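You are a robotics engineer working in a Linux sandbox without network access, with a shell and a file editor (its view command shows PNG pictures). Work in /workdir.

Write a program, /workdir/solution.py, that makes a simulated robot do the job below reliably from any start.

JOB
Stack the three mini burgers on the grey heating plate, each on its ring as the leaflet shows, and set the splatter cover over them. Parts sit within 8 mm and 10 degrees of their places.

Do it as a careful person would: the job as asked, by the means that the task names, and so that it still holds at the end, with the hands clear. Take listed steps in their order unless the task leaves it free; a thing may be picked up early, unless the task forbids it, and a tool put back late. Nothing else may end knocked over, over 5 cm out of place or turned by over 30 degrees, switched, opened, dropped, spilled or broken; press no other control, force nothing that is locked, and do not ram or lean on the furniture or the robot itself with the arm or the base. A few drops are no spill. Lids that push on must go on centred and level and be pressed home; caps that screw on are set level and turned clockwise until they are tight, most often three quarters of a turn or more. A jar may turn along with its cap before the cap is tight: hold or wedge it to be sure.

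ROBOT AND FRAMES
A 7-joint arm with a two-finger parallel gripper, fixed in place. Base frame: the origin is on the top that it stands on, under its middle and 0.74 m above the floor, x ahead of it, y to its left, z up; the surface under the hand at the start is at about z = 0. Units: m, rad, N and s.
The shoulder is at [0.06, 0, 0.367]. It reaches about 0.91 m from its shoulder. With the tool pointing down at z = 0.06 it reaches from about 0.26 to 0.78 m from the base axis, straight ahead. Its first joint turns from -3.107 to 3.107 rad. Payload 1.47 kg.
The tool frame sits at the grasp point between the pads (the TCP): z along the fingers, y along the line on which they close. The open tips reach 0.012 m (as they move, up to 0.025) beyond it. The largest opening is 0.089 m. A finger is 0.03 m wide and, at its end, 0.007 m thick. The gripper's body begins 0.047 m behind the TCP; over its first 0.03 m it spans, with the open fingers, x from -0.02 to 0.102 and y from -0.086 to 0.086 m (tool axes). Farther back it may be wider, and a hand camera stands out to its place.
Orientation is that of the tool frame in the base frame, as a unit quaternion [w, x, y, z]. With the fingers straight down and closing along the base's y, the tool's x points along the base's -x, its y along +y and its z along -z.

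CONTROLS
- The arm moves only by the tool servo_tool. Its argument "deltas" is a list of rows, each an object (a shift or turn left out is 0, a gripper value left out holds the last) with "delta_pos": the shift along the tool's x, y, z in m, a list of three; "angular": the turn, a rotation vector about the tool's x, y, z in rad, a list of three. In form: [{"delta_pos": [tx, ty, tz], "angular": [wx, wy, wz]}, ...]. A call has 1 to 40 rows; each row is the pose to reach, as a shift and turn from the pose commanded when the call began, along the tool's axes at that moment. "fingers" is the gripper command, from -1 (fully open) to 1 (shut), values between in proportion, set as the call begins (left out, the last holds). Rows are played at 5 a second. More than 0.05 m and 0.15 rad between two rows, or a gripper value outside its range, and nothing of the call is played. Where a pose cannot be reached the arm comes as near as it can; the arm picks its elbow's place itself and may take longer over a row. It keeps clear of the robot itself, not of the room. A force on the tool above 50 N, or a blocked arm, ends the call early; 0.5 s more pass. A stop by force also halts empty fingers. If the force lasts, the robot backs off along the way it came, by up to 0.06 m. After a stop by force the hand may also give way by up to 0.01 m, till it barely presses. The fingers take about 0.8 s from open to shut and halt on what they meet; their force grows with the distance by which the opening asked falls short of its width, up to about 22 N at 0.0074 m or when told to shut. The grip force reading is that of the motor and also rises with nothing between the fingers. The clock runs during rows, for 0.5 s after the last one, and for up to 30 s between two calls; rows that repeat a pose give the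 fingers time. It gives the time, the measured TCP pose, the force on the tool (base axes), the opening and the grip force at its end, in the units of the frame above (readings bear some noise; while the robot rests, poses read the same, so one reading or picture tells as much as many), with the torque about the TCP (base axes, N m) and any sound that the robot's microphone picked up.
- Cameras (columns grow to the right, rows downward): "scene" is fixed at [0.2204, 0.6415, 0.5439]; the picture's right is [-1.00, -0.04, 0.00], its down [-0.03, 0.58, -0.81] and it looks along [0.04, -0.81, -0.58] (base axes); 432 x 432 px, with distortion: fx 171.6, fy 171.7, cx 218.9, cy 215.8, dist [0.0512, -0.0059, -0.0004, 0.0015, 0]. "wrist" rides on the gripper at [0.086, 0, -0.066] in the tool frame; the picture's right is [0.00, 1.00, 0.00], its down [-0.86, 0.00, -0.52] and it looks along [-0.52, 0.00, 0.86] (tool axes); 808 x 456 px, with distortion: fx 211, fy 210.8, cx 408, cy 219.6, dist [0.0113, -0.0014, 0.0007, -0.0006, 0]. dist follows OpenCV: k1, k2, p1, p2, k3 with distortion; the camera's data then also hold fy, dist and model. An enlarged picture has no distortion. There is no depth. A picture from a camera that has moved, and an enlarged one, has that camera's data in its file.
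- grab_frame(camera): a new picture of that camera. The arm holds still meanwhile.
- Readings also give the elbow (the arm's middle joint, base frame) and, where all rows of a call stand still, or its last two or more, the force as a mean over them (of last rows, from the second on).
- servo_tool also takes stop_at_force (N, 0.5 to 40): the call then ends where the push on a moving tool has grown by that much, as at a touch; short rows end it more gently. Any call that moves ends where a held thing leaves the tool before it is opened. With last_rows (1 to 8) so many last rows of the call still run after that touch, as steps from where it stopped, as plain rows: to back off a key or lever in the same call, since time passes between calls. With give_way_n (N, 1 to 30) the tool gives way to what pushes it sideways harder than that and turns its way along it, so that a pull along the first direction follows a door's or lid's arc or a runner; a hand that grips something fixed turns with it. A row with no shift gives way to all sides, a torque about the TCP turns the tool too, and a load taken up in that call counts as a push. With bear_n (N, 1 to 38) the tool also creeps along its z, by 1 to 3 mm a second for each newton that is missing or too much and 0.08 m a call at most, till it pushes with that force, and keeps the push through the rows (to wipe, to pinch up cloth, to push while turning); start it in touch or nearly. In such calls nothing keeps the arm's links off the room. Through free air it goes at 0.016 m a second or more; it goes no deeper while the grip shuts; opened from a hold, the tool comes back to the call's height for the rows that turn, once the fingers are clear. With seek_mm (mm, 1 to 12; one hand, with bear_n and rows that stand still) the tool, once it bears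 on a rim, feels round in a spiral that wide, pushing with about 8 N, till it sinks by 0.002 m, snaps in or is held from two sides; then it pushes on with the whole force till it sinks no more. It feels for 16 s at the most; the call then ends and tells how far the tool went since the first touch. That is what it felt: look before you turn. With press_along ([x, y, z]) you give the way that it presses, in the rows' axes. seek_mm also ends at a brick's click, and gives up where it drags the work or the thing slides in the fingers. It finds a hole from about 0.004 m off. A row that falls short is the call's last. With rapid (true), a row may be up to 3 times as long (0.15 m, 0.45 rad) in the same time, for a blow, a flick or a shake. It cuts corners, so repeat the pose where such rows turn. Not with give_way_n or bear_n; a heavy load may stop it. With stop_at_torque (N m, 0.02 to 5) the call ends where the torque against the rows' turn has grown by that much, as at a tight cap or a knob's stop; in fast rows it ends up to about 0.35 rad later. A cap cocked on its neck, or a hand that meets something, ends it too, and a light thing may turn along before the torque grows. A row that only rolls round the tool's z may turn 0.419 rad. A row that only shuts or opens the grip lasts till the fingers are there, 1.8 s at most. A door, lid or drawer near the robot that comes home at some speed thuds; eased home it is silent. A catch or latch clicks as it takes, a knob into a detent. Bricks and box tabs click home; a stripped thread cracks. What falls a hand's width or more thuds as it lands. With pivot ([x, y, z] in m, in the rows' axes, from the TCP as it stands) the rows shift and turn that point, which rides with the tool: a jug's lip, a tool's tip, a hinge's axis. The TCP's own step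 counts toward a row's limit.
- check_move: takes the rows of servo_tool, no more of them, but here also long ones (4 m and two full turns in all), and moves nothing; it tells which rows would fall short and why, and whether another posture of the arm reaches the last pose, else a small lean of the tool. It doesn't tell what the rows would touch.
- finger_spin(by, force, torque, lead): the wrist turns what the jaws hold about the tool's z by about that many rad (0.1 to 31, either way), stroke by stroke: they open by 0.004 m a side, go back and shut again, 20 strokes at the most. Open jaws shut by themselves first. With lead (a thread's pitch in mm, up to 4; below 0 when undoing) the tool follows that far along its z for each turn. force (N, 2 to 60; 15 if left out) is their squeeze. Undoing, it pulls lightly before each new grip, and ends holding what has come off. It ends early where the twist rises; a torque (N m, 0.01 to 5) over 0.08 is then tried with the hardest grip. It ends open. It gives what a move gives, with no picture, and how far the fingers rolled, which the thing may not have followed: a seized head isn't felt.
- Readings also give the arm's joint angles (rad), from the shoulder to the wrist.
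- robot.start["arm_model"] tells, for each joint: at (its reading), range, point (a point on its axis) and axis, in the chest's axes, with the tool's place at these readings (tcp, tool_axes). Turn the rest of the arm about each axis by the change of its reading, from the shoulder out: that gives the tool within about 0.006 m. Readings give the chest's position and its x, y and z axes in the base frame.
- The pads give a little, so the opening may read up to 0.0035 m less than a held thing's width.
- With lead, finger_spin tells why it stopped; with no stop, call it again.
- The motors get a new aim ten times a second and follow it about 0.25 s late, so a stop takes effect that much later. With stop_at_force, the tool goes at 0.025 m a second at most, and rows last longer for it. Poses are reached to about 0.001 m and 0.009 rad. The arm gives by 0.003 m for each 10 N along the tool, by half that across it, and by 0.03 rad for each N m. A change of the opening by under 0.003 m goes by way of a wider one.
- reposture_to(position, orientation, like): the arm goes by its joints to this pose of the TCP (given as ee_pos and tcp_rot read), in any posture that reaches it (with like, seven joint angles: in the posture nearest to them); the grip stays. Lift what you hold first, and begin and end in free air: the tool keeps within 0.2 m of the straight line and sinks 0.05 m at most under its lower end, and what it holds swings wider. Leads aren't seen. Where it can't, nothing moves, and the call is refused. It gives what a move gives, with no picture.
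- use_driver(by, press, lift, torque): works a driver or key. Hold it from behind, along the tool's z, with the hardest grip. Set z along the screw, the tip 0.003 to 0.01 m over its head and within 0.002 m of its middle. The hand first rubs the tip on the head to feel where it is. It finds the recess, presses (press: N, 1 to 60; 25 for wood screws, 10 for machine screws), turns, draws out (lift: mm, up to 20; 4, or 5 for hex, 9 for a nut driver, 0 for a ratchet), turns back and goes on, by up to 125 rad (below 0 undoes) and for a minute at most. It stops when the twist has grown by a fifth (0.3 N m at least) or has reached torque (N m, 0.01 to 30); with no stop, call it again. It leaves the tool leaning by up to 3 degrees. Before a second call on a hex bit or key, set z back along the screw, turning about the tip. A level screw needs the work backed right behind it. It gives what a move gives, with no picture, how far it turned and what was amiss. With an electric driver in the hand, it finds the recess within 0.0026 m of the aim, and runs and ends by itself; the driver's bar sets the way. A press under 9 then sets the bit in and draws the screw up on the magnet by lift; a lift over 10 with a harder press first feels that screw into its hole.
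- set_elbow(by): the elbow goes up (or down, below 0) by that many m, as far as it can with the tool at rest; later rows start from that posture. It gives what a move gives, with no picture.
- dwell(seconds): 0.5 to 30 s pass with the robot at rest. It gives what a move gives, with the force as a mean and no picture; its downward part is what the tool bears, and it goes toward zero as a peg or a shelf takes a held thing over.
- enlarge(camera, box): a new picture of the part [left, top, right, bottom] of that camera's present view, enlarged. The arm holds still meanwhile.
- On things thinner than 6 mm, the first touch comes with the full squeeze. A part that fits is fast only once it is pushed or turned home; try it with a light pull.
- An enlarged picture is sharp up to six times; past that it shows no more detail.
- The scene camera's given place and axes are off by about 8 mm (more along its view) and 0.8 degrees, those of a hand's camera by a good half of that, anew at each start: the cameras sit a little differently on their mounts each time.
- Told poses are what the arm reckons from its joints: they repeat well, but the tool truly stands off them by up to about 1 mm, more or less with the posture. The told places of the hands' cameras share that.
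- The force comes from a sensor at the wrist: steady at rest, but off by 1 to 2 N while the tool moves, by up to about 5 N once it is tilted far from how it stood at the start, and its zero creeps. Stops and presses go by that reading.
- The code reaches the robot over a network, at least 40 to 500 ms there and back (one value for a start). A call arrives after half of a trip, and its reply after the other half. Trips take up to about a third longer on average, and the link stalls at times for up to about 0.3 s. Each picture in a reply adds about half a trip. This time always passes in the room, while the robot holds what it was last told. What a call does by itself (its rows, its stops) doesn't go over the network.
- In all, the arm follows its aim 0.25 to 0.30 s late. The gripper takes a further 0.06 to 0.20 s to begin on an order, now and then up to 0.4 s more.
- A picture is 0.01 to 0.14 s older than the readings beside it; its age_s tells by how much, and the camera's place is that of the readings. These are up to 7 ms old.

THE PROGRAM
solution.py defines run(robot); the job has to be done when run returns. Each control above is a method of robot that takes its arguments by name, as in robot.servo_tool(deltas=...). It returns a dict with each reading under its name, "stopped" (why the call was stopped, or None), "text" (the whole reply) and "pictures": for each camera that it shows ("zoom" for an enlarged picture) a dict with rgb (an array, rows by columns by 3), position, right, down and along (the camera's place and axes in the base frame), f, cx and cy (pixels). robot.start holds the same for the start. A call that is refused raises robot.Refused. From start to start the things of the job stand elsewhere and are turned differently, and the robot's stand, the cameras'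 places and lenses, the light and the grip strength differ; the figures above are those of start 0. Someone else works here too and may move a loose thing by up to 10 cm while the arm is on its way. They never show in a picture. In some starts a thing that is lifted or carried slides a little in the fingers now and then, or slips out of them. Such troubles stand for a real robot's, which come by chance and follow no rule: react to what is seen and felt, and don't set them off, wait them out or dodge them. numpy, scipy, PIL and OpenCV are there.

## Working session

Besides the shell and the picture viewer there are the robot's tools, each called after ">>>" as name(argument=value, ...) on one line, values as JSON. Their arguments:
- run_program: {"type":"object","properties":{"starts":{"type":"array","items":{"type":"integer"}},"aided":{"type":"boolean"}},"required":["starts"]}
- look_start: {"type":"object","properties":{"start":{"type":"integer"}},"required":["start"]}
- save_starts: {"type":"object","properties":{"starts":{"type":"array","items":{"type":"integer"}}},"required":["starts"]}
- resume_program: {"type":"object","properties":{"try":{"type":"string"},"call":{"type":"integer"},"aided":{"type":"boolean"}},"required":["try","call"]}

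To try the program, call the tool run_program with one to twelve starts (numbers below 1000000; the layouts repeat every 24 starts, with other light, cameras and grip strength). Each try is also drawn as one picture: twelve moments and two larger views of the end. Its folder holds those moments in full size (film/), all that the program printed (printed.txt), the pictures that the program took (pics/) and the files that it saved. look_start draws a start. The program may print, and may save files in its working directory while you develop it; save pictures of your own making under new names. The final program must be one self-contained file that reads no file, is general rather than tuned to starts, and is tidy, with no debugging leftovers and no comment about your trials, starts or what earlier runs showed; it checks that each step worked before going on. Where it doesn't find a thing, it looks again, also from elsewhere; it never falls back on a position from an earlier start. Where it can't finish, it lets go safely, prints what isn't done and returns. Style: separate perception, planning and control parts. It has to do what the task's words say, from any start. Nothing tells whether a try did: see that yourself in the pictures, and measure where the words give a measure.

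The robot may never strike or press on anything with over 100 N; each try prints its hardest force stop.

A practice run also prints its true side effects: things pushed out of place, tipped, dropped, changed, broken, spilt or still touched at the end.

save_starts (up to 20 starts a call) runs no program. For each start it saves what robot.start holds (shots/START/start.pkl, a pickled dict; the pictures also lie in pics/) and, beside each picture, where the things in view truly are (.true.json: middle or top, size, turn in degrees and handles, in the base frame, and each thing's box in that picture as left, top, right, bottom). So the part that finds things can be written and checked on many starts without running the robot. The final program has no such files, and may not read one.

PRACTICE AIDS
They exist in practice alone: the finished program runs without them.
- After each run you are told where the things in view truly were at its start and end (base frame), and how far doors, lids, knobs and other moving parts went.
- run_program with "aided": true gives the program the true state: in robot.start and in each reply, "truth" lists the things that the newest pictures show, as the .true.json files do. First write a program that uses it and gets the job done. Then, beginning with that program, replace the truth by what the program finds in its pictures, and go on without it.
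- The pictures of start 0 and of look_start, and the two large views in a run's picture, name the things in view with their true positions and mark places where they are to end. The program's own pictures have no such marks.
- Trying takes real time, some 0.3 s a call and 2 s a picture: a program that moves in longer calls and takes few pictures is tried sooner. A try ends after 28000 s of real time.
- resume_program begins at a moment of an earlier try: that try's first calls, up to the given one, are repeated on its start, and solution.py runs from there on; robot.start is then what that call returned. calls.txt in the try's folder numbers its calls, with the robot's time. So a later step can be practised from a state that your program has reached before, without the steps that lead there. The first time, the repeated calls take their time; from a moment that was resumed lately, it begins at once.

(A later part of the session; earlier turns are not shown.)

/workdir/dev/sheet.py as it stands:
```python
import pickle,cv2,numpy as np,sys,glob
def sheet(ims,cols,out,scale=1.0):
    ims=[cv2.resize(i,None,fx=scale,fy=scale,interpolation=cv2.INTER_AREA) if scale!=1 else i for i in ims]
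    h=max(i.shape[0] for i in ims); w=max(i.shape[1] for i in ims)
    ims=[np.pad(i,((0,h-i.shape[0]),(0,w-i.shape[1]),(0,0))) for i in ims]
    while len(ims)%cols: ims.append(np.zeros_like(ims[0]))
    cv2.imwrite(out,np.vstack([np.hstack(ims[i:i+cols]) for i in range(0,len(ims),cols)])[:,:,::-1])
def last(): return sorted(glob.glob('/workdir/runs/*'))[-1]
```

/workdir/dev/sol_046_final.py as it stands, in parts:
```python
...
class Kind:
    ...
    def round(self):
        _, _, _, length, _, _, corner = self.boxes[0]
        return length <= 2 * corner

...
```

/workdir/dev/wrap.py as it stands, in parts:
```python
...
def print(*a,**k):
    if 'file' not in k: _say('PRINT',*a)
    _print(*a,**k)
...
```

View /workdir/runs/045_start443/film.png

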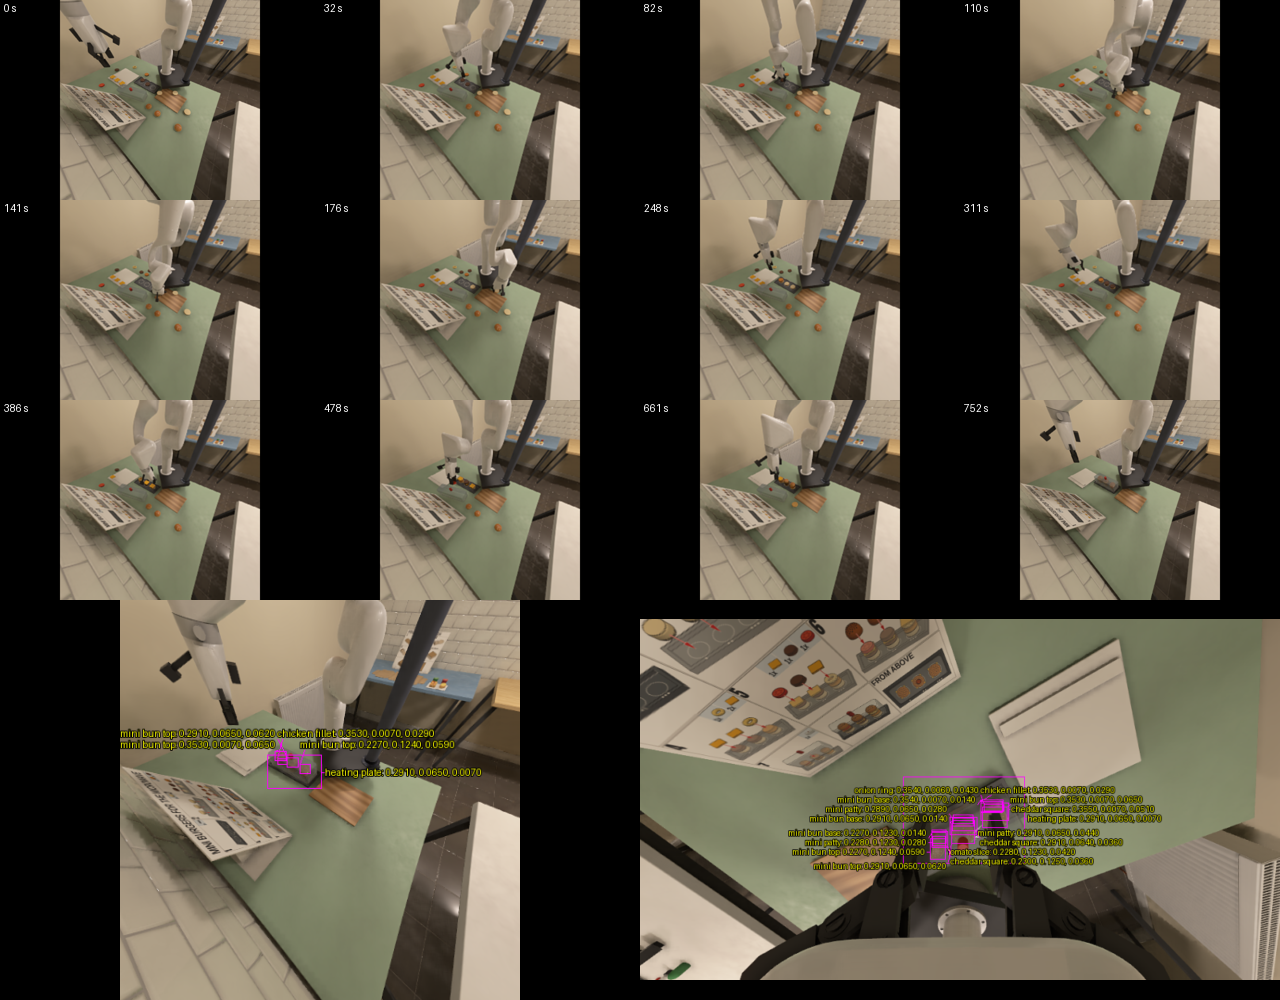

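>>> run_program(starts=[444,445,446,447,448,449,450,451,452,453,454,455], aided=false)

```text
start 444: the program ran to its end; ended at 535 s after 367 calls; force stops 0; side effects: none; picture: runs/046_start444/film.png
truly, at the start (base frame, m): heating plate middle [0.293, -0.212, 0.007], turned -92.0 degrees; mini bun base middle [0.283, -0.144, 0.014], turned -130.0 degrees; mini patty middle [0.115, -0.598, 0.006], turned -174.0 degrees; cheddar square middle [0.414, -0.608, 0.02], turned -90.0 degrees; tomato slice middle [0.393, -0.736, 0.005], turned 73.0 degrees; mini bun top middle [0.383, 0.163, 0.022], turned -123.0 degrees; mini bun base middle [0.325, 0.305, 0.008], turned 47.0 degrees; mini patty middle [0.063, -0.415, 0.006], turned 4.0 degrees; cheddar square middle [0.414, -0.52, 0.02], turned -90.0 degrees; mini patty middle [0.176, -0.333, 0.006], turned 76.0 degrees; mini bun top middle [0.454, 0.044, 0.012], turned -144.0 degrees; mini bun base middle [0.268, 0.018, 0.018], turned -149.0 degrees; chicken fillet middle [0.266, -0.325, 0.016], turned -170.0 degrees; onion ring middle [0.533, -0.654, 0.006], turned -146.0 degrees; cheddar square middle [0.414, -0.432, 0.02], turned -90.0 degrees; mini bun top middle [0.489, 0.251, 0.012], turned -103.0 degrees
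truly, at the end (base frame, m): heating plate middle [0.293, -0.212, 0.007], turned -92.0 degrees; mini bun base middle [0.296, -0.127, 0.014], turned -146.0 degrees; mini patty middle [0.293, -0.211, 0.044], turned -131.0 degrees; cheddar square middle [0.29, -0.299, 0.051], turned -92.0 degrees; tomato slice middle [0.295, -0.127, 0.042], turned -155.0 degrees; mini bun top middle [0.292, -0.212, 0.062], turned 160.0 degrees; mini bun base middle [0.29, -0.298, 0.014], turned -44.0 degrees; mini patty middle [0.294, -0.126, 0.028], turned 77.0 degrees; cheddar square middle [0.296, -0.127, 0.036], turned -2.0 degrees; mini patty middle [0.292, -0.212, 0.028], turned 59.0 degrees; mini bun top middle [0.296, -0.127, 0.059], turned 170.0 degrees; mini bun base middle [0.292, -0.212, 0.014], turned 120.0 degrees; chicken fillet middle [0.29, -0.299, 0.029], turned 114.0 degrees; cheddar square middle [0.293, -0.212, 0.036], turned -1.0 degrees; mini bun top middle [0.29, -0.298, 0.065], turned 178.0 degrees; splatter cover middle [0.293, -0.212, 0.057], turned -92.0 degrees
Done: the three burgers are stacked and covered.

start 445: the program ran to its end; ended at 518 s after 355 calls; force stops 0; side effects: none; picture: runs/046_start445/film.png
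truly, at the start (base frame, m): heating plate middle [0.273, -0.05, 0.007], turned -90.0 degrees; mini bun base middle [0.387, 0.031, 0.008], turned 92.0 degrees; mini patty middle [0.119, -0.435, 0.006], turned 106.0 degrees; cheddar square middle [0.414, -0.458, 0.02], turned -90.0 degrees; tomato slice middle [0.327, -0.293, 0.015], turned -64.0 degrees; mini bun top middle [0.251, 0.215, 0.022], turned 48.0 degrees; mini bun base middle [0.157, 0.386, 0.018], turned 20.0 degrees; mini patty middle [0.129, -0.275, 0.006], turned 81.0 degrees; cheddar square middle [0.414, -0.37, 0.02], turned -90.0 degrees; mini patty middle [0.564, -0.266, 0.006], turned -4.0 degrees; mini bun top middle [0.5, 0.24, 0.012], turned -15.0 degrees; mini bun base middle [0.159, 0.195, 0.018], turned -77.0 degrees; chicken fillet middle [0.153, -0.18, 0.008], turned 29.0 degrees; onion ring middle [0.408, -0.167, 0.006], turned -81.0 degrees; cheddar square middle [0.414, -0.282, 0.02], turned -90.0 degrees; mini bun top middle [0.292, 0.421, 0.018], turned -121.0 degrees
truly, at the end (base frame, m): heating plate middle [0.273, -0.05, 0.007], turned -90.0 degrees; mini patty middle [0.273, -0.049, 0.044], turned 152.0 degrees; cheddar square middle [0.274, -0.137, 0.051], turned -1.0 degrees; mini bun top middle [0.274, 0.035, 0.059], turned -42.0 degrees; mini bun base middle [0.271, -0.135, 0.014], turned -101.0 degrees; mini patty middle [0.272, -0.049, 0.028], turned 141.0 degrees; cheddar square middle [0.273, 0.036, 0.036], turned 2.0 degrees; mini patty middle [0.272, 0.036, 0.028], turned 51.0 degrees; mini bun top middle [0.274, -0.05, 0.062], turned -150.0 degrees; mini bun base middle [0.272, -0.049, 0.014], turned -107.0 degrees; chicken fillet middle [0.273, -0.136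, 0.029], turned 89.0 degrees; onion ring middle [0.273, -0.135, 0.043], turned -128.0 degrees; cheddar square middle [0.271, -0.05, 0.036], turned 3.0 degrees; mini bun top middle [0.273, -0.136, 0.065], turned -148.0 degrees; splatter cover middle [0.273, -0.05, 0.057], turned -90.0 degrees; leaflet middle [0.67, 0.018, 0.133], turned -91.0 degrees
Done: the three burgers are stacked and covered.

start 446: the program ran to its end; ended at 608 s after 379 calls; force stops 0; side effects: none; picture: runs/046_start446/film.png
truly, at the start (base frame, m): heating plate middle [0.263, -0.053, 0.007], turned -92.0 degrees; mini bun base middle [0.268, -0.074, 0.014], turned -117.0 degrees; mini patty middle [0.457, -0.551, 0.006], turned 16.0 degrees; cheddar square middle [0.414, -0.458, 0.02], turned -90.0 degrees; tomato slice middle [0.126, -0.478, 0.005], turned -134.0 degrees; mini bun top middle [0.224, 0.319, 0.022], turned -147.0 degrees; mini bun base middle [0.384, 0.413, 0.008], turned -56.0 degrees; mini patty middle [0.289, -0.382, 0.016], turned 169.0 degrees; cheddar square middle [0.414, -0.37, 0.02], turned -90.0 degrees; mini patty middle [0.298, -0.232, 0.016], turned -63.0 degrees; mini bun top middle [0.171, 0.402, 0.022], turned -9.0 degrees; mini bun base middle [0.16, 0.185, 0.018], turned 103.0 degrees; chicken fillet middle [0.122, -0.256, 0.008], turned -11.0 degrees; onion ring middle [0.601, -0.343, 0.006], turned 10.0 degrees; cheddar square middle [0.414, -0.282, 0.02], turned -90.0 degrees; mini bun top middle [0.432, 0.32, 0.012], turned -16.0 degrees
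truly, at the end (base frame, m): heating plate middle [0.263, -0.053, 0.007], turned -92.0 degrees; mini bun base middle [0.263, -0.053, 0.014], turned -119.0 degrees; mini patty middle [0.263, -0.053, 0.044], turned 117.0 degrees; mini bun top middle [0.266, 0.032, 0.059], turned 165.0 degrees; mini bun base middle [0.26, -0.138, 0.014], turned -118.0 degrees; cheddar square middle [0.268, 0.033, 0.036], turned -2.0 degrees; mini patty middle [0.263, -0.053, 0.028], turned -6.0 degrees; mini bun top middle [0.26, -0.139, 0.065], turned -115.0 degrees; mini bun base middle [0.267, 0.033, 0.014], turned 40.0 degrees; chicken fillet middle [0.261, -0.14, 0.029], turned 2.0 degrees; cheddar square middle [0.266, -0.053, 0.036], turned -2.0 degrees; mini bun top middle [0.263, -0.054, 0.062], turned -17.0 degrees; splatter cover middle [0.262, -0.053, 0.057], turned -92.0 degrees; leaflet middle [0.642, 0.042, 0.133], turned -95.0 degrees; fillings board middle [0.328, -0.37, 0.009], turned -90.0 degrees
Done: the three burgers are stacked and covered.

start 447: the program ran to its end; ended at 492 s after 360 calls; force stops 0; side effects: none; picture: runs/046_start447/film.png
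truly, at the start (base frame, m): heating plate middle [0.282, 0.141, 0.007], turned -96.0 degrees; mini bun base middle [0.175, 0.562, 0.018], turned 151.0 degrees; mini patty middle [0.575, -0.187, 0.006], turned -135.0 degrees; cheddar square middle [0.414, -0.258, 0.02], turned -90.0 degrees; tomato slice middle [0.269, -0.157, 0.015], turned -19.0 degrees; mini bun top middle [0.469, 0.588, 0.012], turned 173.0 degrees; mini bun base middle [0.097, 0.416, 0.018], turned -41.0 degrees; mini patty middle [0.431, -0.4, 0.006], turned -112.0 degrees; cheddar square middle [0.414, -0.17, 0.02], turned -90.0 degrees; mini patty middle [0.233, -0.37, 0.006], turned 86.0 degrees; mini bun top middle [0.388, 0.552, 0.012], turned -173.0 degrees; mini bun base middle [0.192, 0.401, 0.018], turned 18.0 degrees; chicken fillet middle [0.328, -0.082, 0.018], turned -90.0 degrees; cheddar square middle [0.414, -0.082, 0.02], turned -90.0 degrees; mini bun top middle [0.452, 0.467, 0.012], turned 175.0 degrees; splatter cover middle [0.452, 0.178, 0.051], turned -103.0 degrees
truly, at the end (base frame, m): heating plate middle [0.282, 0.141, 0.007], turned -96.0 degrees; mini bun base middle [0.274, 0.055, 0.014], turned 71.0 degrees; mini patty middle [0.282, 0.141, 0.028], turned -81.0 degrees; cheddar square middle [0.275, 0.056, 0.051], turned -6.0 degrees; mini bun top middle [0.274, 0.056, 0.065], turned -119.0 degrees; mini bun base middle [0.283, 0.142, 0.014], turned -122.0 degrees; mini patty middle [0.282, 0.142, 0.044], turned -27.0 degrees; cheddar square middle [0.291, 0.227, 0.036], turned -6.0 degrees; mini patty middle [0.29, 0.226, 0.028], turned -160.0 degrees; mini bun top middle [0.282, 0.141, 0.062], turned 151.0 degrees; mini bun base middle [0.291,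 0.227, 0.014], turned -32.0 degrees; chicken fillet middle [0.275, 0.057, 0.029], turned -50.0 degrees; onion ring middle [0.273, 0.056, 0.043], turned 118.0 degrees; cheddar square middle [0.282, 0.141, 0.036], turned -6.0 degrees; mini bun top middle [0.29, 0.227, 0.059], turned 96.0 degrees; splatter cover middle [0.284, 0.141, 0.057], turned -96.0 degrees
Done: the three burgers are stacked and covered.

start 448: the program ran to its end; ended at 694 s after 431 calls; force stops 0; side effects: none; picture: runs/046_start448/film.png
truly, at the start (base frame, m): heating plate middle [0.242, 0.061, 0.007], turned -93.0 degrees; mini bun base middle [0.269, 0.56, 0.008], turned -75.0 degrees; mini patty middle [0.533, -0.425, 0.006], turned 137.0 degrees; cheddar square middle [0.414, -0.358, 0.02], turned -90.0 degrees; tomato slice middle [0.288, -0.334, 0.015], turned 146.0 degrees; mini bun top middle [0.511, 0.294, 0.012], turned 106.0 degrees; mini bun base middle [0.226, 0.093, 0.014], turned 132.0 degrees; mini patty middle [0.237, -0.039, 0.012], turned 77.0 degrees; cheddar square middle [0.414, -0.27, 0.02], turned -90.0 degrees; mini patty middle [0.11, -0.405, 0.006], turned 13.0 degrees; mini bun top middle [0.221, 0.366, 0.022], turned -122.0 degrees; mini bun base middle [0.169, 0.496, 0.018], turned 121.0 degrees; chicken fillet middle [0.203, -0.258, 0.018], turned -112.0 degrees; onion ring middle [0.507, -0.257, 0.006], turned -50.0 degrees; cheddar square middle [0.414, -0.182, 0.02], turned -90.0 degrees; mini bun top middle [0.428, 0.442, 0.012], turned -107.0 degrees
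truly, at the end (base frame, m): heating plate middle [0.242, 0.061, 0.007], turned -93.0 degrees; mini bun base middle [0.238, -0.025, 0.014], turned -152.0 degrees; mini patty middle [0.242, 0.06, 0.044], turned -107.0 degrees; mini bun top middle [0.243, 0.061, 0.062], turned 88.0 degrees; mini bun base middle [0.243, 0.061, 0.014], turned 143.0 degrees; mini patty middle [0.243, 0.061, 0.028], turned -165.0 degrees; cheddar square middle [0.248, 0.147, 0.036], turned 87.0 degrees; mini patty middle [0.247, 0.147, 0.028], turned 130.0 degrees; mini bun top middle [0.248, 0.146, 0.059], turned -139.0 degrees; mini bun base middle [0.247, 0.147, 0.014], turned 104.0 degrees; chicken fillet middle [0.237, -0.026, 0.029], turned -149.0 degrees; cheddar square middle [0.245, 0.06, 0.036], turned -4.0 degrees; mini bun top middle [0.238, -0.026, 0.065], turned -170.0 degrees; splatter cover middle [0.244, 0.059, 0.057], turned -93.0 degrees; leaflet middle [0.665, 0.03, 0.133], turned -93.0 degrees
Trouble: the tomato slice is not in the hand.
Trouble: the tomato slice is not in the hand.
Done: the three burgers are stacked and covered.

start 449: the program ran to its end; ended at 522 s after 358 calls; force stops 0; side effects: none; picture: runs/046_start449/film.png
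truly, at the start (base frame, m): heating plate middle [0.294, -0.207, 0.007], turned -84.0 degrees; mini bun base middle [0.163, -0.018, 0.017], turned -100.0 degrees; mini patty middle [0.118, -0.501, 0.006], turned -105.0 degrees; cheddar square middle [0.414, -0.608, 0.02], turned -90.0 degrees; tomato slice middle [0.322, -0.437, 0.015], turned -91.0 degrees; mini bun top middle [0.422, 0.192, 0.012], turned 143.0 degrees; mini bun base middle [0.259, 0.014, 0.018], turned 73.0 degrees; mini patty middle [0.081, -0.25, 0.006], turned -179.0 degrees; cheddar square middle [0.414, -0.52, 0.02], turned -90.0 degrees; mini patty middle [0.165, -0.275, 0.006], turned 12.0 degrees; mini bun top middle [0.246, 0.093, 0.022], turned -99.0 degrees; mini bun base middle [0.297, 0.304, 0.008], turned -65.0 degrees; chicken fillet middle [0.217, -0.517, 0.018], turned 90.0 degrees; onion ring middle [0.142, -0.606, 0.006], turned 167.0 degrees; cheddar square middle [0.414, -0.432, 0.02], turned -90.0 degrees; mini bun top middle [0.474, 0.027, 0.012], turned 177.0 degrees
truly, at the end (base frame, m): heating plate middle [0.294, -0.207, 0.007], turned -84.0 degrees; mini bun base middle [0.294, -0.209, 0.014], turned 87.0 degrees; mini patty middle [0.292, -0.209, 0.044], turned 24.0 degrees; cheddar square middle [0.303, -0.293, 0.051], turned -84.0 degrees; mini bun top middle [0.302, -0.294, 0.065], turned 59.0 degrees; mini bun base middle [0.286, -0.122, 0.014], turned 63.0 degrees; mini patty middle [0.285, -0.122, 0.028], turned -110.0 degrees; cheddar square middle [0.283, -0.122, 0.036], turned 4.0 degrees; mini patty middle [0.294, -0.207, 0.028], turned 32.0 degrees; mini bun top middle [0.285, -0.122, 0.059], turned -170.0 degrees; mini bun base middle [0.305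, -0.293, 0.014], turned -148.0 degrees; chicken fillet middle [0.303, -0.292, 0.029], turned 127.0 degrees; onion ring middle [0.303, -0.291, 0.043], turned -157.0 degrees; cheddar square middle [0.294, -0.208, 0.036], turned -86.0 degrees; mini bun top middle [0.295, -0.206, 0.062], turned 108.0 degrees; splatter cover middle [0.294, -0.208, 0.057], turned -84.0 degrees
Done: the three burgers are stacked and covered.

start 450: the program ran to its end; ended at 712 s after 408 calls; force stops 0; side effects: none; picture: runs/046_start450/film.png
truly, at the start (base frame, m): heating plate middle [0.25, 0.136, 0.007], turned -97.0 degrees; mini bun base middle [0.41, 0.641, 0.008], turned 17.0 degrees; mini patty middle [0.326, -0.204, 0.016], turned -123.0 degrees; cheddar square middle [0.414, -0.258, 0.02], turned -90.0 degrees; tomato slice middle [0.225, 0.029, 0.011], turned 61.0 degrees; mini bun top middle [0.265, 0.384, 0.022], turned -10.0 degrees; mini bun base middle [0.284, 0.199, 0.016], turned 33.0 degrees; mini patty middle [0.135, -0.192, 0.006], turned -70.0 degrees; cheddar square middle [0.414, -0.17, 0.02], turned -90.0 degrees; mini patty middle [0.368, -0.371, 0.006], turned 90.0 degrees; mini bun top middle [0.439, 0.398, 0.012], turned -157.0 degrees; mini bun base middle [0.427, 0.538, 0.008], turned 8.0 degrees; chicken fillet middle [0.217, -0.183, 0.018], turned -171.0 degrees; onion ring middle [0.641, -0.132, 0.006], turned 23.0 degrees; cheddar square middle [0.414, -0.082, 0.02], turned -90.0 degrees; mini bun top middle [0.242, 0.489, 0.022], turned -78.0 degrees
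truly, at the end (base frame, m): heating plate middle [0.25, 0.136, 0.007], turned -97.0 degrees; mini bun base middle [0.24, 0.051, 0.014], turned 9.0 degrees; mini patty middle [0.259, 0.221, 0.028], turned -10.0 degrees; cheddar square middle [0.242, 0.051, 0.051], turned -7.0 degrees; mini bun top middle [0.259, 0.221, 0.059], turned -32.0 degrees; mini bun base middle [0.259, 0.222, 0.014], turned 101.0 degrees; mini patty middle [0.249, 0.137, 0.028], turned 58.0 degrees; cheddar square middle [0.26, 0.221, 0.036], turned 86.0 degrees; mini patty middle [0.25, 0.136, 0.044], turned -172.0 degrees; mini bun top middle [0.25, 0.136, 0.062], turned -162.0 degrees; mini bun base middle [0.25, 0.136, 0.014], turned -15.0 degrees; chicken fillet middle [0.241, 0.051, 0.029], turned -72.0 degrees; onion ring middle [0.24, 0.05, 0.043], turned 91.0 degrees; cheddar square middle [0.249, 0.136, 0.036], turned -8.0 degrees; mini bun top middle [0.242, 0.05, 0.065], turned -142.0 degrees; splatter cover middle [0.25, 0.137, 0.057], turned -96.0 degrees
Trouble: the tomato slice is not in the hand.
Done: the three burgers are stacked and covered.

start 451: the program ran to its end; ended at 579 s after 376 calls; force stops 0; side effects: none; picture: runs/046_start451/film.png
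truly, at the start (base frame, m): heating plate middle [0.293, -0.142, 0.007], turned -91.0 degrees; mini bun base middle [0.289, -0.093, 0.014], turned 3.0 degrees; mini patty middle [0.592, -0.55, 0.006], turned 66.0 degrees; cheddar square middle [0.414, -0.558, 0.02], turned -90.0 degrees; tomato slice middle [0.311, -0.241, 0.011], turned 97.0 degrees; mini bun top middle [0.282, 0.166, 0.022], turned -144.0 degrees; mini bun base middle [0.357, 0.218, 0.018], turned -88.0 degrees; mini patty middle [0.044, -0.375, 0.006], turned 159.0 degrees; cheddar square middle [0.414, -0.47, 0.02], turned -90.0 degrees; mini patty middle [0.276, -0.693, 0.006], turned -52.0 degrees; mini bun top middle [0.435, 0.068, 0.012], turned -49.0 degrees; mini bun base middle [0.269, 0.067, 0.018], turned 120.0 degrees; chicken fillet middle [0.242, -0.348, 0.018], turned 59.0 degrees; onion ring middle [0.29, -0.444, 0.016], turned 46.0 degrees; cheddar square middle [0.414, -0.382, 0.02], turned -90.0 degrees; mini bun top middle [0.285, 0.318, 0.022], turned -59.0 degrees
truly, at the end (base frame, m): heating plate middle [0.293, -0.142, 0.007], turned -91.0 degrees; mini bun base middle [0.295, -0.057, 0.014], turned 2.0 degrees; mini patty middle [0.294, -0.058, 0.028], turned 126.0 degrees; cheddar square middle [0.291, -0.228, 0.051], turned -90.0 degrees; mini bun top middle [0.293, -0.143, 0.062], turned 155.0 degrees; mini bun base middle [0.291, -0.228, 0.014], turned -165.0 degrees; mini patty middle [0.293, -0.142, 0.028], turned 173.0 degrees; cheddar square middle [0.296, -0.057, 0.036], turned -1.0 degrees; mini patty middle [0.292, -0.143, 0.044], turned 81.0 degrees; mini bun top middle [0.293, -0.057, 0.059], turned -65.0 degrees; mini bun base middle [0.293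, -0.143, 0.014], turned -1.0 degrees; chicken fillet middle [0.292, -0.228, 0.029], turned 57.0 degrees; onion ring middle [0.291, -0.227, 0.043], turned 59.0 degrees; cheddar square middle [0.293, -0.142, 0.036], turned -1.0 degrees; mini bun top middle [0.291, -0.228, 0.065], turned 135.0 degrees; splatter cover middle [0.295, -0.143, 0.057], turned -91.0 degrees
Done: the three burgers are stacked and covered.

start 452: the program ran to its end; ended at 600 s after 361 calls; force stops 0; side effects: none; picture: runs/046_start452/film.png
truly, at the start (base frame, m): heating plate middle [0.285, 0.257, 0.007], turned -91.0 degrees; mini bun base middle [0.294, 0.349, 0.014], turned 51.0 degrees; mini patty middle [0.203, -0.137, 0.016], turned 105.0 degrees; cheddar square middle [0.414, -0.158, 0.02], turned -90.0 degrees; tomato slice middle [0.293, -0.063, 0.015], turned 62.0 degrees; mini bun top middle [0.238, 0.603, 0.022], turned 53.0 degrees; mini bun base middle [0.223, 0.461, 0.018], turned -95.0 degrees; mini patty middle [0.123, -0.225, 0.006], turned -74.0 degrees; cheddar square middle [0.414, -0.07, 0.02], turned -90.0 degrees; mini patty middle [0.243, 0.05, 0.016], turned -22.0 degrees; mini bun top middle [0.46, 0.544, 0.012], turned 92.0 degrees; mini bun base middle [0.257, 0.782, 0.008], turned -148.0 degrees; chicken fillet middle [0.13, 0.272, 0.008], turned 153.0 degrees; onion ring middle [0.332, -0.186, 0.016], turned 39.0 degrees; cheddar square middle [0.414, 0.018, 0.02], turned -90.0 degrees; mini bun top middle [0.538, 0.649, 0.012], turned -164.0 degrees
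truly, at the end (base frame, m): heating plate middle [0.285, 0.257, 0.007], turned -91.0 degrees; mini patty middle [0.287, 0.343, 0.028], turned -151.0 degrees; cheddar square middle [0.284, 0.171, 0.051], turned 2.0 degrees; mini bun top middle [0.286, 0.343, 0.059], turned 38.0 degrees; mini bun base middle [0.286, 0.258, 0.014], turned -125.0 degrees; mini patty middle [0.285, 0.257, 0.044], turned 60.0 degrees; cheddar square middle [0.286, 0.343, 0.036], turned 88.0 degrees; mini patty middle [0.285, 0.257, 0.028], turned 22.0 degrees; mini bun top middle [0.284, 0.258, 0.062], turned 71.0 degrees; mini bun base middle [0.283, 0.17, 0.014], turned -133.0 degrees; chicken fillet middle [0.284, 0.17, 0.029], turned 137.0 degrees; onion ring middle [0.283, 0.171, 0.043], turned 113.0 degrees; cheddar square middle [0.285, 0.257, 0.036], turned -91.0 degrees; mini bun top middle [0.284, 0.17, 0.065], turned -106.0 degrees; splatter cover middle [0.285, 0.257, 0.057], turned -91.0 degrees; leaflet middle [0.661, 0.238, 0.133], turned -92.0 degrees
Done: the three burgers are stacked and covered.

start 453: the program ran to its end; ended at 622 s after 400 calls; force stops 0; side effects: none; picture: runs/046_start453/film.png
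truly, at the start (base frame, m): heating plate middle [0.273, -0.15, 0.007], turned -90.0 degrees; mini bun base middle [0.309, 0.366, 0.008], turned 173.0 degrees; mini patty middle [0.083, -0.401, 0.006], turned 50.0 degrees; cheddar square middle [0.414, -0.558, 0.02], turned -90.0 degrees; tomato slice middle [0.1, -0.209, 0.005], turned -35.0 degrees; mini bun top middle [0.251, -0.054, 0.02], turned -144.0 degrees; mini bun base middle [0.202, 0.225, 0.018], turned -55.0 degrees; mini patty middle [0.268, -0.437, 0.016], turned 5.0 degrees; cheddar square middle [0.414, -0.47, 0.02], turned -90.0 degrees; mini patty middle [0.511, -0.472, 0.006], turned 125.0 degrees; mini bun top middle [0.321, 0.122, 0.022], turned 6.0 degrees; mini bun base middle [0.481, 0.099, 0.008], turned -84.0 degrees; chicken fillet middle [0.262, -0.199, 0.014], turned 145.0 degrees; onion ring middle [0.276, -0.358, 0.016], turned 24.0 degrees; cheddar square middle [0.414, -0.382, 0.02], turned -90.0 degrees; mini bun top middle [0.467, 0.194, 0.012], turned 117.0 degrees
truly, at the end (base frame, m): heating plate middle [0.273, -0.15, 0.007], turned -90.0 degrees; mini bun base middle [0.272, -0.236, 0.014], turned 72.0 degrees; mini patty middle [0.272, -0.064, 0.028], turned 110.0 degrees; cheddar square middle [0.272, -0.236, 0.051], turned -1.0 degrees; mini bun top middle [0.273, -0.237, 0.065], turned -159.0 degrees; mini bun base middle [0.273, -0.15, 0.014], turned -167.0 degrees; mini patty middle [0.273, -0.15, 0.028], turned 4.0 degrees; cheddar square middle [0.273, -0.064, 0.036], turned -1.0 degrees; mini patty middle [0.272, -0.15, 0.044], turned 126.0 degrees; mini bun top middle [0.273, -0.065, 0.059], turned -99.0 degrees; mini bun base middle [0.273, -0.064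, 0.014], turned -130.0 degrees; chicken fillet middle [0.273, -0.236, 0.029], turned 136.0 degrees; cheddar square middle [0.272, -0.15, 0.036], turned -89.0 degrees; mini bun top middle [0.274, -0.151, 0.062], turned 86.0 degrees; splatter cover middle [0.273, -0.151, 0.057], turned -90.0 degrees; leaflet middle [0.645, -0.158, 0.133], turned -88.0 degrees
Trouble: the cheddar square is not in the hand.
Done: the three burgers are stacked and covered.

start 454: the program ran to its end; ended at 703 s after 433 calls; force stops 0; side effects: none; picture: runs/046_start454/film.png
truly, at the start (base frame, m): heating plate middle [0.288, 0.156, 0.007], turned -85.0 degrees; mini bun base middle [0.16, 0.065, 0.008], turned 107.0 degrees; mini patty middle [0.2, -0.037, 0.016], turned -118.0 degrees; cheddar square middle [0.414, -0.258, 0.02], turned -90.0 degrees; tomato slice middle [0.551, -0.105, 0.005], turned -95.0 degrees; mini bun top middle [0.3, 0.268, 0.02], turned -113.0 degrees; mini bun base middle [0.147, 0.648, 0.018], turned 91.0 degrees; mini patty middle [0.057, -0.263, 0.006], turned -101.0 degrees; cheddar square middle [0.414, -0.17, 0.02], turned -90.0 degrees; mini patty middle [0.139, -0.352, 0.006], turned -170.0 degrees; mini bun top middle [0.141, 0.43, 0.022], turned -132.0 degrees; mini bun base middle [0.414, 0.539, 0.008], turned 37.0 degrees; chicken fillet middle [0.236, -0.199, 0.018], turned -13.0 degrees; onion ring middle [0.331, -0.089, 0.016], turned 161.0 degrees; cheddar square middle [0.414, -0.082, 0.02], turned -90.0 degrees; mini bun top middle [0.288, 0.42, 0.018], turned 70.0 degrees
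truly, at the end (base frame, m): heating plate middle [0.288, 0.156, 0.007], turned -85.0 degrees; mini bun base middle [0.297, 0.07, 0.014], turned 172.0 degrees; mini patty middle [0.288, 0.155, 0.028], turned -97.0 degrees; cheddar square middle [0.297, 0.069, 0.051], turned 5.0 degrees; mini bun top middle [0.28, 0.242, 0.059], turned -169.0 degrees; mini bun base middle [0.289, 0.156, 0.014], turned 51.0 degrees; mini patty middle [0.28, 0.241, 0.028], turned 39.0 degrees; cheddar square middle [0.28, 0.242, 0.036], turned 95.0 degrees; mini patty middle [0.287, 0.155, 0.044], turned -60.0 degrees; mini bun top middle [0.297, 0.07, 0.065], turned -173.0 degrees; mini bun base middle [0.28, 0.241, 0.014], turned 26.0 degrees; chicken fillet middle [0.298, 0.07, 0.029], turned 53.0 degrees; onion ring middle [0.296, 0.07, 0.043], turned -178.0 degrees; cheddar square middle [0.289, 0.155, 0.036], turned 5.0 degrees; mini bun top middle [0.289, 0.156, 0.062], turned 104.0 degrees; splatter cover middle [0.289, 0.155, 0.057], turned -85.0 degrees
Trouble: the hand does not get where it should.
Done: the three burgers are stacked and covered.

start 455: the program ran to its end; ended at 607 s after 384 calls; force stops 0; side effects: none; picture: runs/046_start455/film.png
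truly, at the start (base frame, m): heating plate middle [0.238, 0.155, 0.007], turned -98.0 degrees; mini bun base middle [0.262, 0.187, 0.014], turned -160.0 degrees; mini patty middle [0.115, -0.32, 0.006], turned 99.0 degrees; cheddar square middle [0.414, -0.258, 0.02], turned -90.0 degrees; tomato slice middle [0.33, -0.228, 0.015], turned 149.0 degrees; mini bun top middle [0.295, 0.635, 0.018], turned 129.0 degrees; mini bun base middle [0.42, 0.46, 0.008], turned -65.0 degrees; mini patty middle [0.297, -0.362, 0.006], turned 129.0 degrees; cheddar square middle [0.414, -0.17, 0.02], turned -90.0 degrees; mini patty middle [0.208, -0.099, 0.016], turned -122.0 degrees; mini bun top middle [0.48, 0.365, 0.012], turned 147.0 degrees; mini bun base middle [0.16, 0.425, 0.018], turned 32.0 degrees; chicken fillet middle [0.314, -0.059, 0.018], turned 44.0 degrees; onion ring middle [0.493, -0.224, 0.006], turned -1.0 degrees; cheddar square middle [0.414, -0.082, 0.02], turned -90.0 degrees; mini bun top middle [0.15, 0.583, 0.022], turned -76.0 degrees
truly, at the end (base frame, m): heating plate middle [0.238, 0.155, 0.007], turned -98.0 degrees; mini bun base middle [0.239, 0.156, 0.014], turned -169.0 degrees; mini patty middle [0.249, 0.239, 0.028], turned -134.0 degrees; cheddar square middle [0.225, 0.071, 0.051], turned 82.0 degrees; tomato slice middle [0.251, 0.24, 0.042], turned 168.0 degrees; mini bun top middle [0.226, 0.071, 0.065], turned -11.0 degrees; mini bun base middle [0.229, 0.07, 0.014], turned -74.0 degrees; mini patty middle [0.237, 0.154, 0.044], turned -135.0 degrees; cheddar square middle [0.25, 0.24, 0.036], turned 81.0 degrees; mini patty middle [0.239, 0.156, 0.028], turned -26.0 degrees; mini bun top middle [0.25, 0.24, 0.059], turned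 155.0 degrees; mini bun base middle [0.251, 0.24, 0.014], turned -5.0 degrees; chicken fillet middle [0.226, 0.069, 0.029], turned 97.0 degrees; onion ring middle [0.225, 0.069, 0.043], turned 51.0 degrees; cheddar square middle [0.239, 0.155, 0.036], turned -8.0 degrees; mini bun top middle [0.238, 0.155, 0.062], turned -83.0 degrees
Trouble: the tomato slice is not in the hand.
Done: the three burgers are stacked and covered.
```

```bash
cd /workdir && cat > dev/ends.py <<'E'
import sys,glob; sys.path.insert(0,'/workdir/dev')
from sheet import sheet
import cv2
ims=[]
for d in sorted(glob.glob('/workdir/runs/%s_*'%sys.argv[1])):
    im=cv2.imread(sorted(glob.glob(d+'/pics/*_wrist.png'))[-1])[20:300,180:630,::-1].copy()
    cv2.putText(im,d[-3:],(5,25),0,0.8,(255,0,0),2); ims.append(im)
sheet(ims,4,'/workdir/dev/a.png',0.85)
E
python dev/ends.py 046
echo; grep -h "not in the hand" runs/0[34]*/printed.txt runs/02[5-9]*/printed.txt | sort | uniq -c | sort -rn
python - <<'E'
import glob,re,numpy as np,collections
S=collections.defaultdict(list);H=collections.defaultdict(list)
for f in sorted(glob.glob('/workdir/runs/03[5-9]*/dev.txt')+glob.glob('/workdir/runs/04*/dev.txt')):
    k=None
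    for l in open(f):
        m=re.search(r'MOVE (.*?) \[',l)
        if m: k=m[1]
        m=re.search(r'squeeze ([\d.]+) ([\d.]+) ([\d.]+)',l)
        if m and float(m[1])>.03: S[k].append([float(x) for x in m.groups()])
        m=re.search(r'held .* w ([\d.]+) g ([\d.]+)',l)
        if m and float(m[1])>.03: H[k].append([float(x) for x in m.groups()])
for k in S:
    a=np.array(S[k]);h=np.array(H[k]); print(k,len(a),'ask',a[0,0],'w',np.percentile(a[:,1],[0,10,50,90]).round(4),'g',np.percentile(a[:,2],[0,5,25,50,95]),'| held g',np.percentile(h[:,1],[0,5,25,50,95]))
E
```

```text
     33 Trouble: the bun top is not in the hand.
     20 Trouble: the tomato slice is not in the hand.
     13 Trouble: the bun base is not in the hand.
     12 Trouble: the patty is not in the hand.
      7 Trouble: the cheddar square is not in the hand.
      5 Trouble: the splatter cover is not in the hand.
      5 Trouble: the onion ring is not in the hand.
      3 Trouble: the chicken fillet is not in the hand.
      1 Trouble: the upturned bun top is not in the hand.
      1 Trouble: the upturned bun is not in the hand.
      1 Trouble: the upturned bun base is not in the hand.
      1 Setting down failed: the cheddar square is not in the hand.
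chicken fillet 98 ask 0.051 w [0.0524 0.0528 0.0532 0.0536] g [2.9   4.    4.8   5.35  6.815] | held g [2.7   3.975 4.6   5.4   6.7  ]
bun top 285 ask 0.052 w [0.0507 0.0518 0.0524 0.0527] g [0.  0.6 0.8 1.1 1.6] | held g [0.5 0.6 0.8 1.  1.5]
bun base 252 ask 0.0514 w [0.0507 0.0515 0.052  0.0524] g [0.  0.7 1.  1.3 1.9] | held g [0.5  0.6  0.9  1.1  1.67]
patty 271 ask 0.052 w [0.0534 0.0538 0.0543 0.0545] g [3.2 3.8 4.7 5.3 6.8] | held g [3.    3.935 4.6   5.3   6.9  ]
cheddar square 247 ask 0.0463 w [0.0479 0.048  0.0483 0.0485] g [3.2 4.  4.6 5.1 6.8] | held g [3.1   3.9   4.5   5.1   6.685]
onion ring 84 ask 0.051 w [0.0518 0.0524 0.0536 0.054 ] g [2.1   3.615 4.75  6.    9.465] | held g [ 2.5  3.3  4.7  6.1 10.5]
tomato slice 95 ask 0.049 w [0.048  0.0491 0.0495 0.0497] g [0.4  0.6  0.9  1.1  1.73] | held g [0.5   0.525 0.825 1.    1.4  ]Traceback (most recent call last):
  File "<stdin>", line 13, in <module>
IndexError: too many indices for array: array is 1-dimensional, but 2 were indexed
```

View /workdir/dev/a.png

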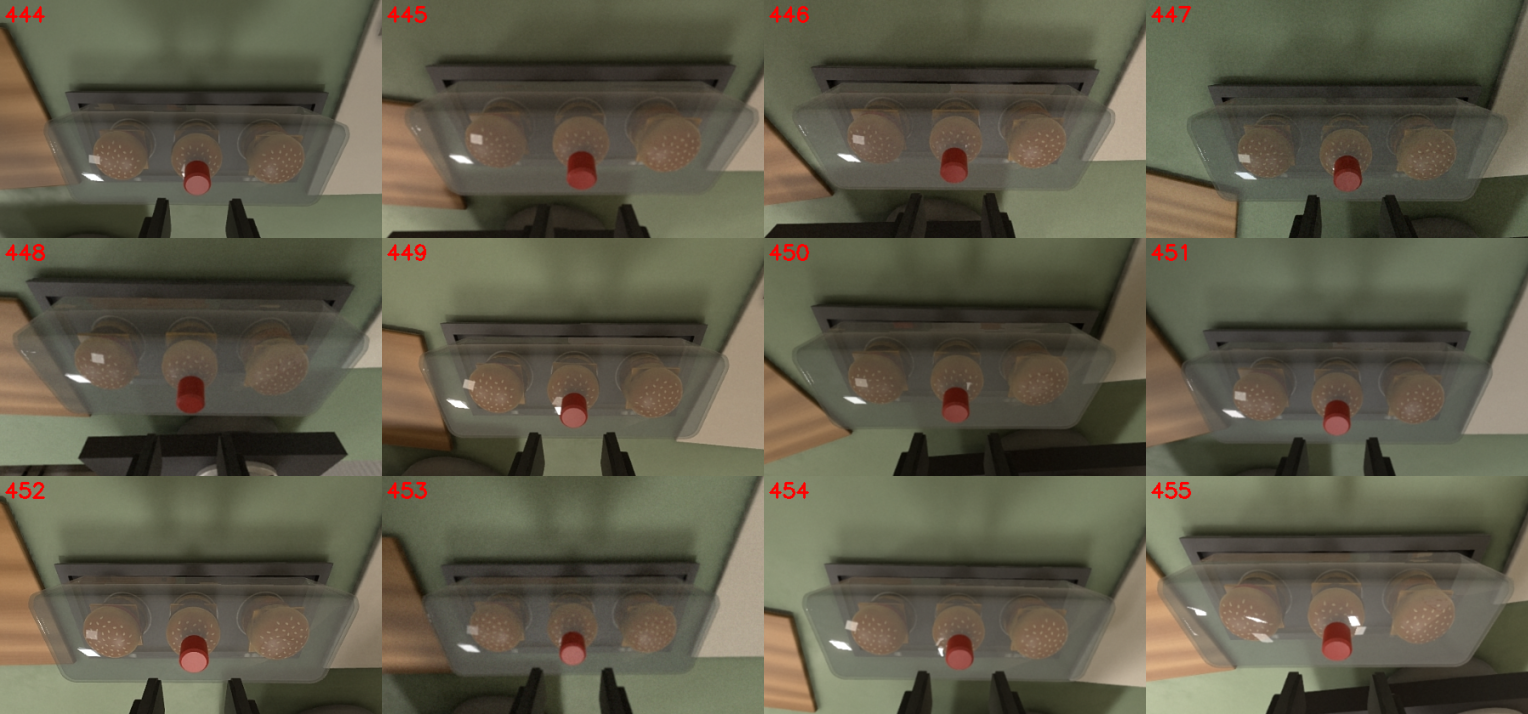

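```bash
cd /workdir && cat dev/exp_soft.py; echo ------; cat dev/exp_top.py | head -30; echo -----; cat dev/slips.py; echo ----; ls -la --time-style=+%H:%M dev/exp_soft.py dev/softstat.py dev/slips.py dev/gripstat.py dev/exp_top.py dev/creep.py; for r in 013 014 015 016 017 018 020 023; do ls -d --time-style=+%H:%M -l runs/${r}_* | head -1 | cut -c25-; done; grep -l "squeeze=" dev/src_0*/b_job.py | xargs grep -h -n "squeeze" | head -20
```

```text
def _work(self):
    a=self.arm; self.survey(); sc=self.scene
    seed=int(abs(a.camera.mount[0,3])*1e7)
    soft=[p for k in (TOMATO,TOP,BASE) for p in sc.loose if p.kind is k]
    def rd(): return '%.1f/%.1f%s'%(a.opening*1e3,a.reading['grip_force'],'L' if a.reading['stopped'] else '')
    def fingers(o,rows):
        a.asked=o; a.call('servo_tool',deltas=rows,fingers=float(1-2*o/WIDEST_OPENING)); return rd()
    def dwell(): a.call('dwell',seconds=.5); return rd()
    for t in [p for p in sc.loose if p.kind is PATTY]:
        try: g=self.approach(t,None); self.go(backed(g,ABOVE)); a.feel_to(g)
        except Trouble as e: _say(e); continue
        out=[]
        for sq in (.003,.007,.003,.007):
            fingers(t.kind.width-sq,[{}]*3); out.append(dwell()); out.append(fingers(t.kind.width+.016,[{}]))
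        for o in (.062,.07,.062): fingers(o,[{}]*3); out.append(rd())
        fingers(t.kind.width+.016,[{}])
        _say('STIFF',*out); a.slide(backed(g,HOVER)); break
    for n,t in enumerate(soft):
        k=t.kind; sq=DEPTHS[(seed+n)%len(DEPTHS)]*(0.85 if k is TOMATO else 1); g=None
        for rep in range(10):
            if g is None:
                try: g=self.approach(t,None); self.go(backed(g,ABOVE)); a.feel_to(g)
                except Trouble as e: _say(e); break
            out=[fingers(k.width-sq*1e-3,[{}]*3),dwell(),dwell(),'^']
            a.slide(backed(g,.024)); out+=[rd(),dwell()]
            lost=a.reading['grip_force']<.4
            if not lost: a.slide(g); out+=['v',rd()]
            fingers(k.width+.016,[{}])
            _say('SQ','%.1f'%sq,k.name.replace(' ','_'),n,rep,'ask %.1f'%(k.width*1e3-sq),' '.join(out))
            if lost: a.slide(backed(g,HOVER)); g=None
        if g is not None: a.slide(backed(g,HOVER))
DEPTHS=(3,9,13.5)
Job.work=_work; Job.report=lambda s: None
------

# ---- experiment: creep of a bun top in the fingers against the depth of the grip ----
def _work(self):
    global TIP_GAP, LEAST_ROOM
    LEAST_ROOM=0.0001
    self.survey(); arm,scene,pl=self.arm,self.scene,self.planner
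    self.adopt=lambda t: False
    tops=[t for t in scene.loose if t.kind is TOP and tilt_of(t.pose)<0.02 and 0.3<np.linalg.norm(t.pose[:2,3]-SHOULDER)<0.66 and not scene.lies_on_plate(t)]
    if not tops: return
    gaps=(0.0025,0.0012,0.0002)
    for n in range(9):
        TIP_GAP=gaps[n%3]; thing=tops[(n//3)%len(tops)]
        try:
            grip=self.approach(thing,None); home=thing.pose
            self.pick(thing,grip); p0=self.load.pose.copy(); out=[]
            b=bearing_of(arm.tool); r=float(np.clip(np.linalg.norm(home[:2,3]-SHOULDER),0.33,0.42))
            try:
                for k in range(7):
                    if k: self.go(hand_out(b+(0.35 if k%2 else -0.35)*np.sign(b),r+(0.0 if k%2 else 0.05),0.15,0.0,0.5*(-1)**k))
                    if k in (0,3,6):
                        self.look_at_load(); out.append('%.1f/%.0f/%.1f'%((self.load.pose[2,3]-p0[2,3])*1e3,np.degrees(tilt_of(arm.tool@self.load.pose)),arm.reading['grip_force']))
            finally: _say('TRIAL gap %.4f z0 %.1f'%(TIP_GAP,p0[2,3]*1e3),'k',k,'held' if self.load else 'LOST',*out)
            self.put(level_pose(*home[:3,3]))
        except Trouble as e:
            _say('TROUBLE',e); self.unload()
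            try: self.survey()
            except Trouble: pass
            tops=[t for t in scene.loose if t.kind is TOP and tilt_of(t.pose)<0.02 and 0.3<np.linalg.norm(t.pose[:2,3]-SHOULDER)<0.66 and not scene.lies_on_plate(t)]
            if not tops: return
Job.work=_work
-----
exec(open('/workdir/dev/load.py').read())
for d in sorted(sum((glob.glob('/workdir/runs/%s_start*'%a) for a in sys.argv[1:]),[])):
    txt=open(d+'/dev.txt').read().splitlines()
    ev=[(i,l) for i,l in enumerate(txt) if 'not in the hand' in l]
    if not ev: continue
    L=pickle.load(open(d+'/replay.pkl','rb'))
    for i,l in ev:
        t=float(l.split()[0]); name=l.split('the ')[1].split(' is')[0]
        j=max(k for k,(n,a,r) in enumerate(L) if isinstance(r,dict) and r.get('time_s',1e9)<=t+.01 and 'fingers' in a)
        s=max(k for k in range(j) if 'fingers' in L[k][1])
        seq=' '.join('%s%s z%.0f g%.1f%s'%(L[k][0][:2],'',L[k][2]['ee_pos'][2]*1e3,L[k][2]['grip_force'],'!' if L[k][2]['stopped'] else '') for k in range(s,j-4) if isinstance(L[k][2],dict) and 'ee_pos' in L[k][2])
        nxt=next((x for x in txt[i:] if 'find '+name in x and 'True' in x),'')
        print(os.path.basename(d),name,'|',seq,'| hand',np.round(L[j][2]['ee_pos'],2),'| next',nxt.split('True')[-1][:42])
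----
-rw-r--r-- 1 agent agent 1298 05:33 dev/creep.py
-rw-r--r-- 1 agent agent 1833 00:40 dev/exp_soft.py
-rw-r--r-- 1 agent agent 1728 05:34 dev/exp_top.py
-rw-r--r-- 1 agent agent 1527 23:39 dev/gripstat.py
-rw-r--r-- 1 agent agent 1000 03:03 dev/slips.py
-rw-r--r-- 1 agent agent  979 01:05 dev/softstat.py
 4096 20:12 runs/013_start22
 4096 20:13 runs/014_start0
 4096 20:20 runs/015_start22
 4096 20:55 runs/016_start17
 4096 21:10 runs/017_start0
 4096 21:30 runs/018_start0
 4096 23:49 runs/020_start50
 4096 02:01 runs/023_start0
18:    squeeze: float = 0.004    # by how much the opening asked falls short of its width
63:# The squeezes would come to about 5 N on a hard thing, so they cannot dent a soft one.
73:                   (0.0255, 0.010), (0.022, 0.012), squeeze=0.003)
78:               squeeze=0.0037, square=True)
107:             akin=("table", "grey", "white", "wood", "beef", "black"), berth=0.005, squeeze=0.012)
18:    squeeze: float = 0.004    # by how much the opening asked falls short of its width
63:# The squeezes would come to about 5 N on a hard thing, so they cannot dent a soft one.
73:                   (0.0255, 0.010), (0.022, 0.012), squeeze=0.003)
78:               squeeze=0.0037, square=True)
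18:    squeeze: float = 0.004    # by how much the opening asked falls short of its width
65:# The squeezes would come to about 5 N on a hard thing, so they cannot dent a soft one.
81:                   (0.0255, 0.010), (0.022, 0.012), squeeze=0.003)
86:               squeeze=0.0037, square=True)
18:    squeeze: float = 0.004    # by how much the opening asked falls short of its width
65:# The squeezes would come to about 5 N on a hard thing, so they cannot dent a soft one.
81:                   (0.0255, 0.010), (0.022, 0.012), squeeze=0.003)
86:               squeeze=0.0037, square=True)
18:    squeeze: float = 0.004    # by how much the opening asked falls short of its width
65:# The squeezes would come to about 5 N on a hard thing, so they cannot dent a soft one.
82:                   (0.027, 0.006), (0.0255, 0.010), (0.022, 0.012), squeeze=0.003)
```

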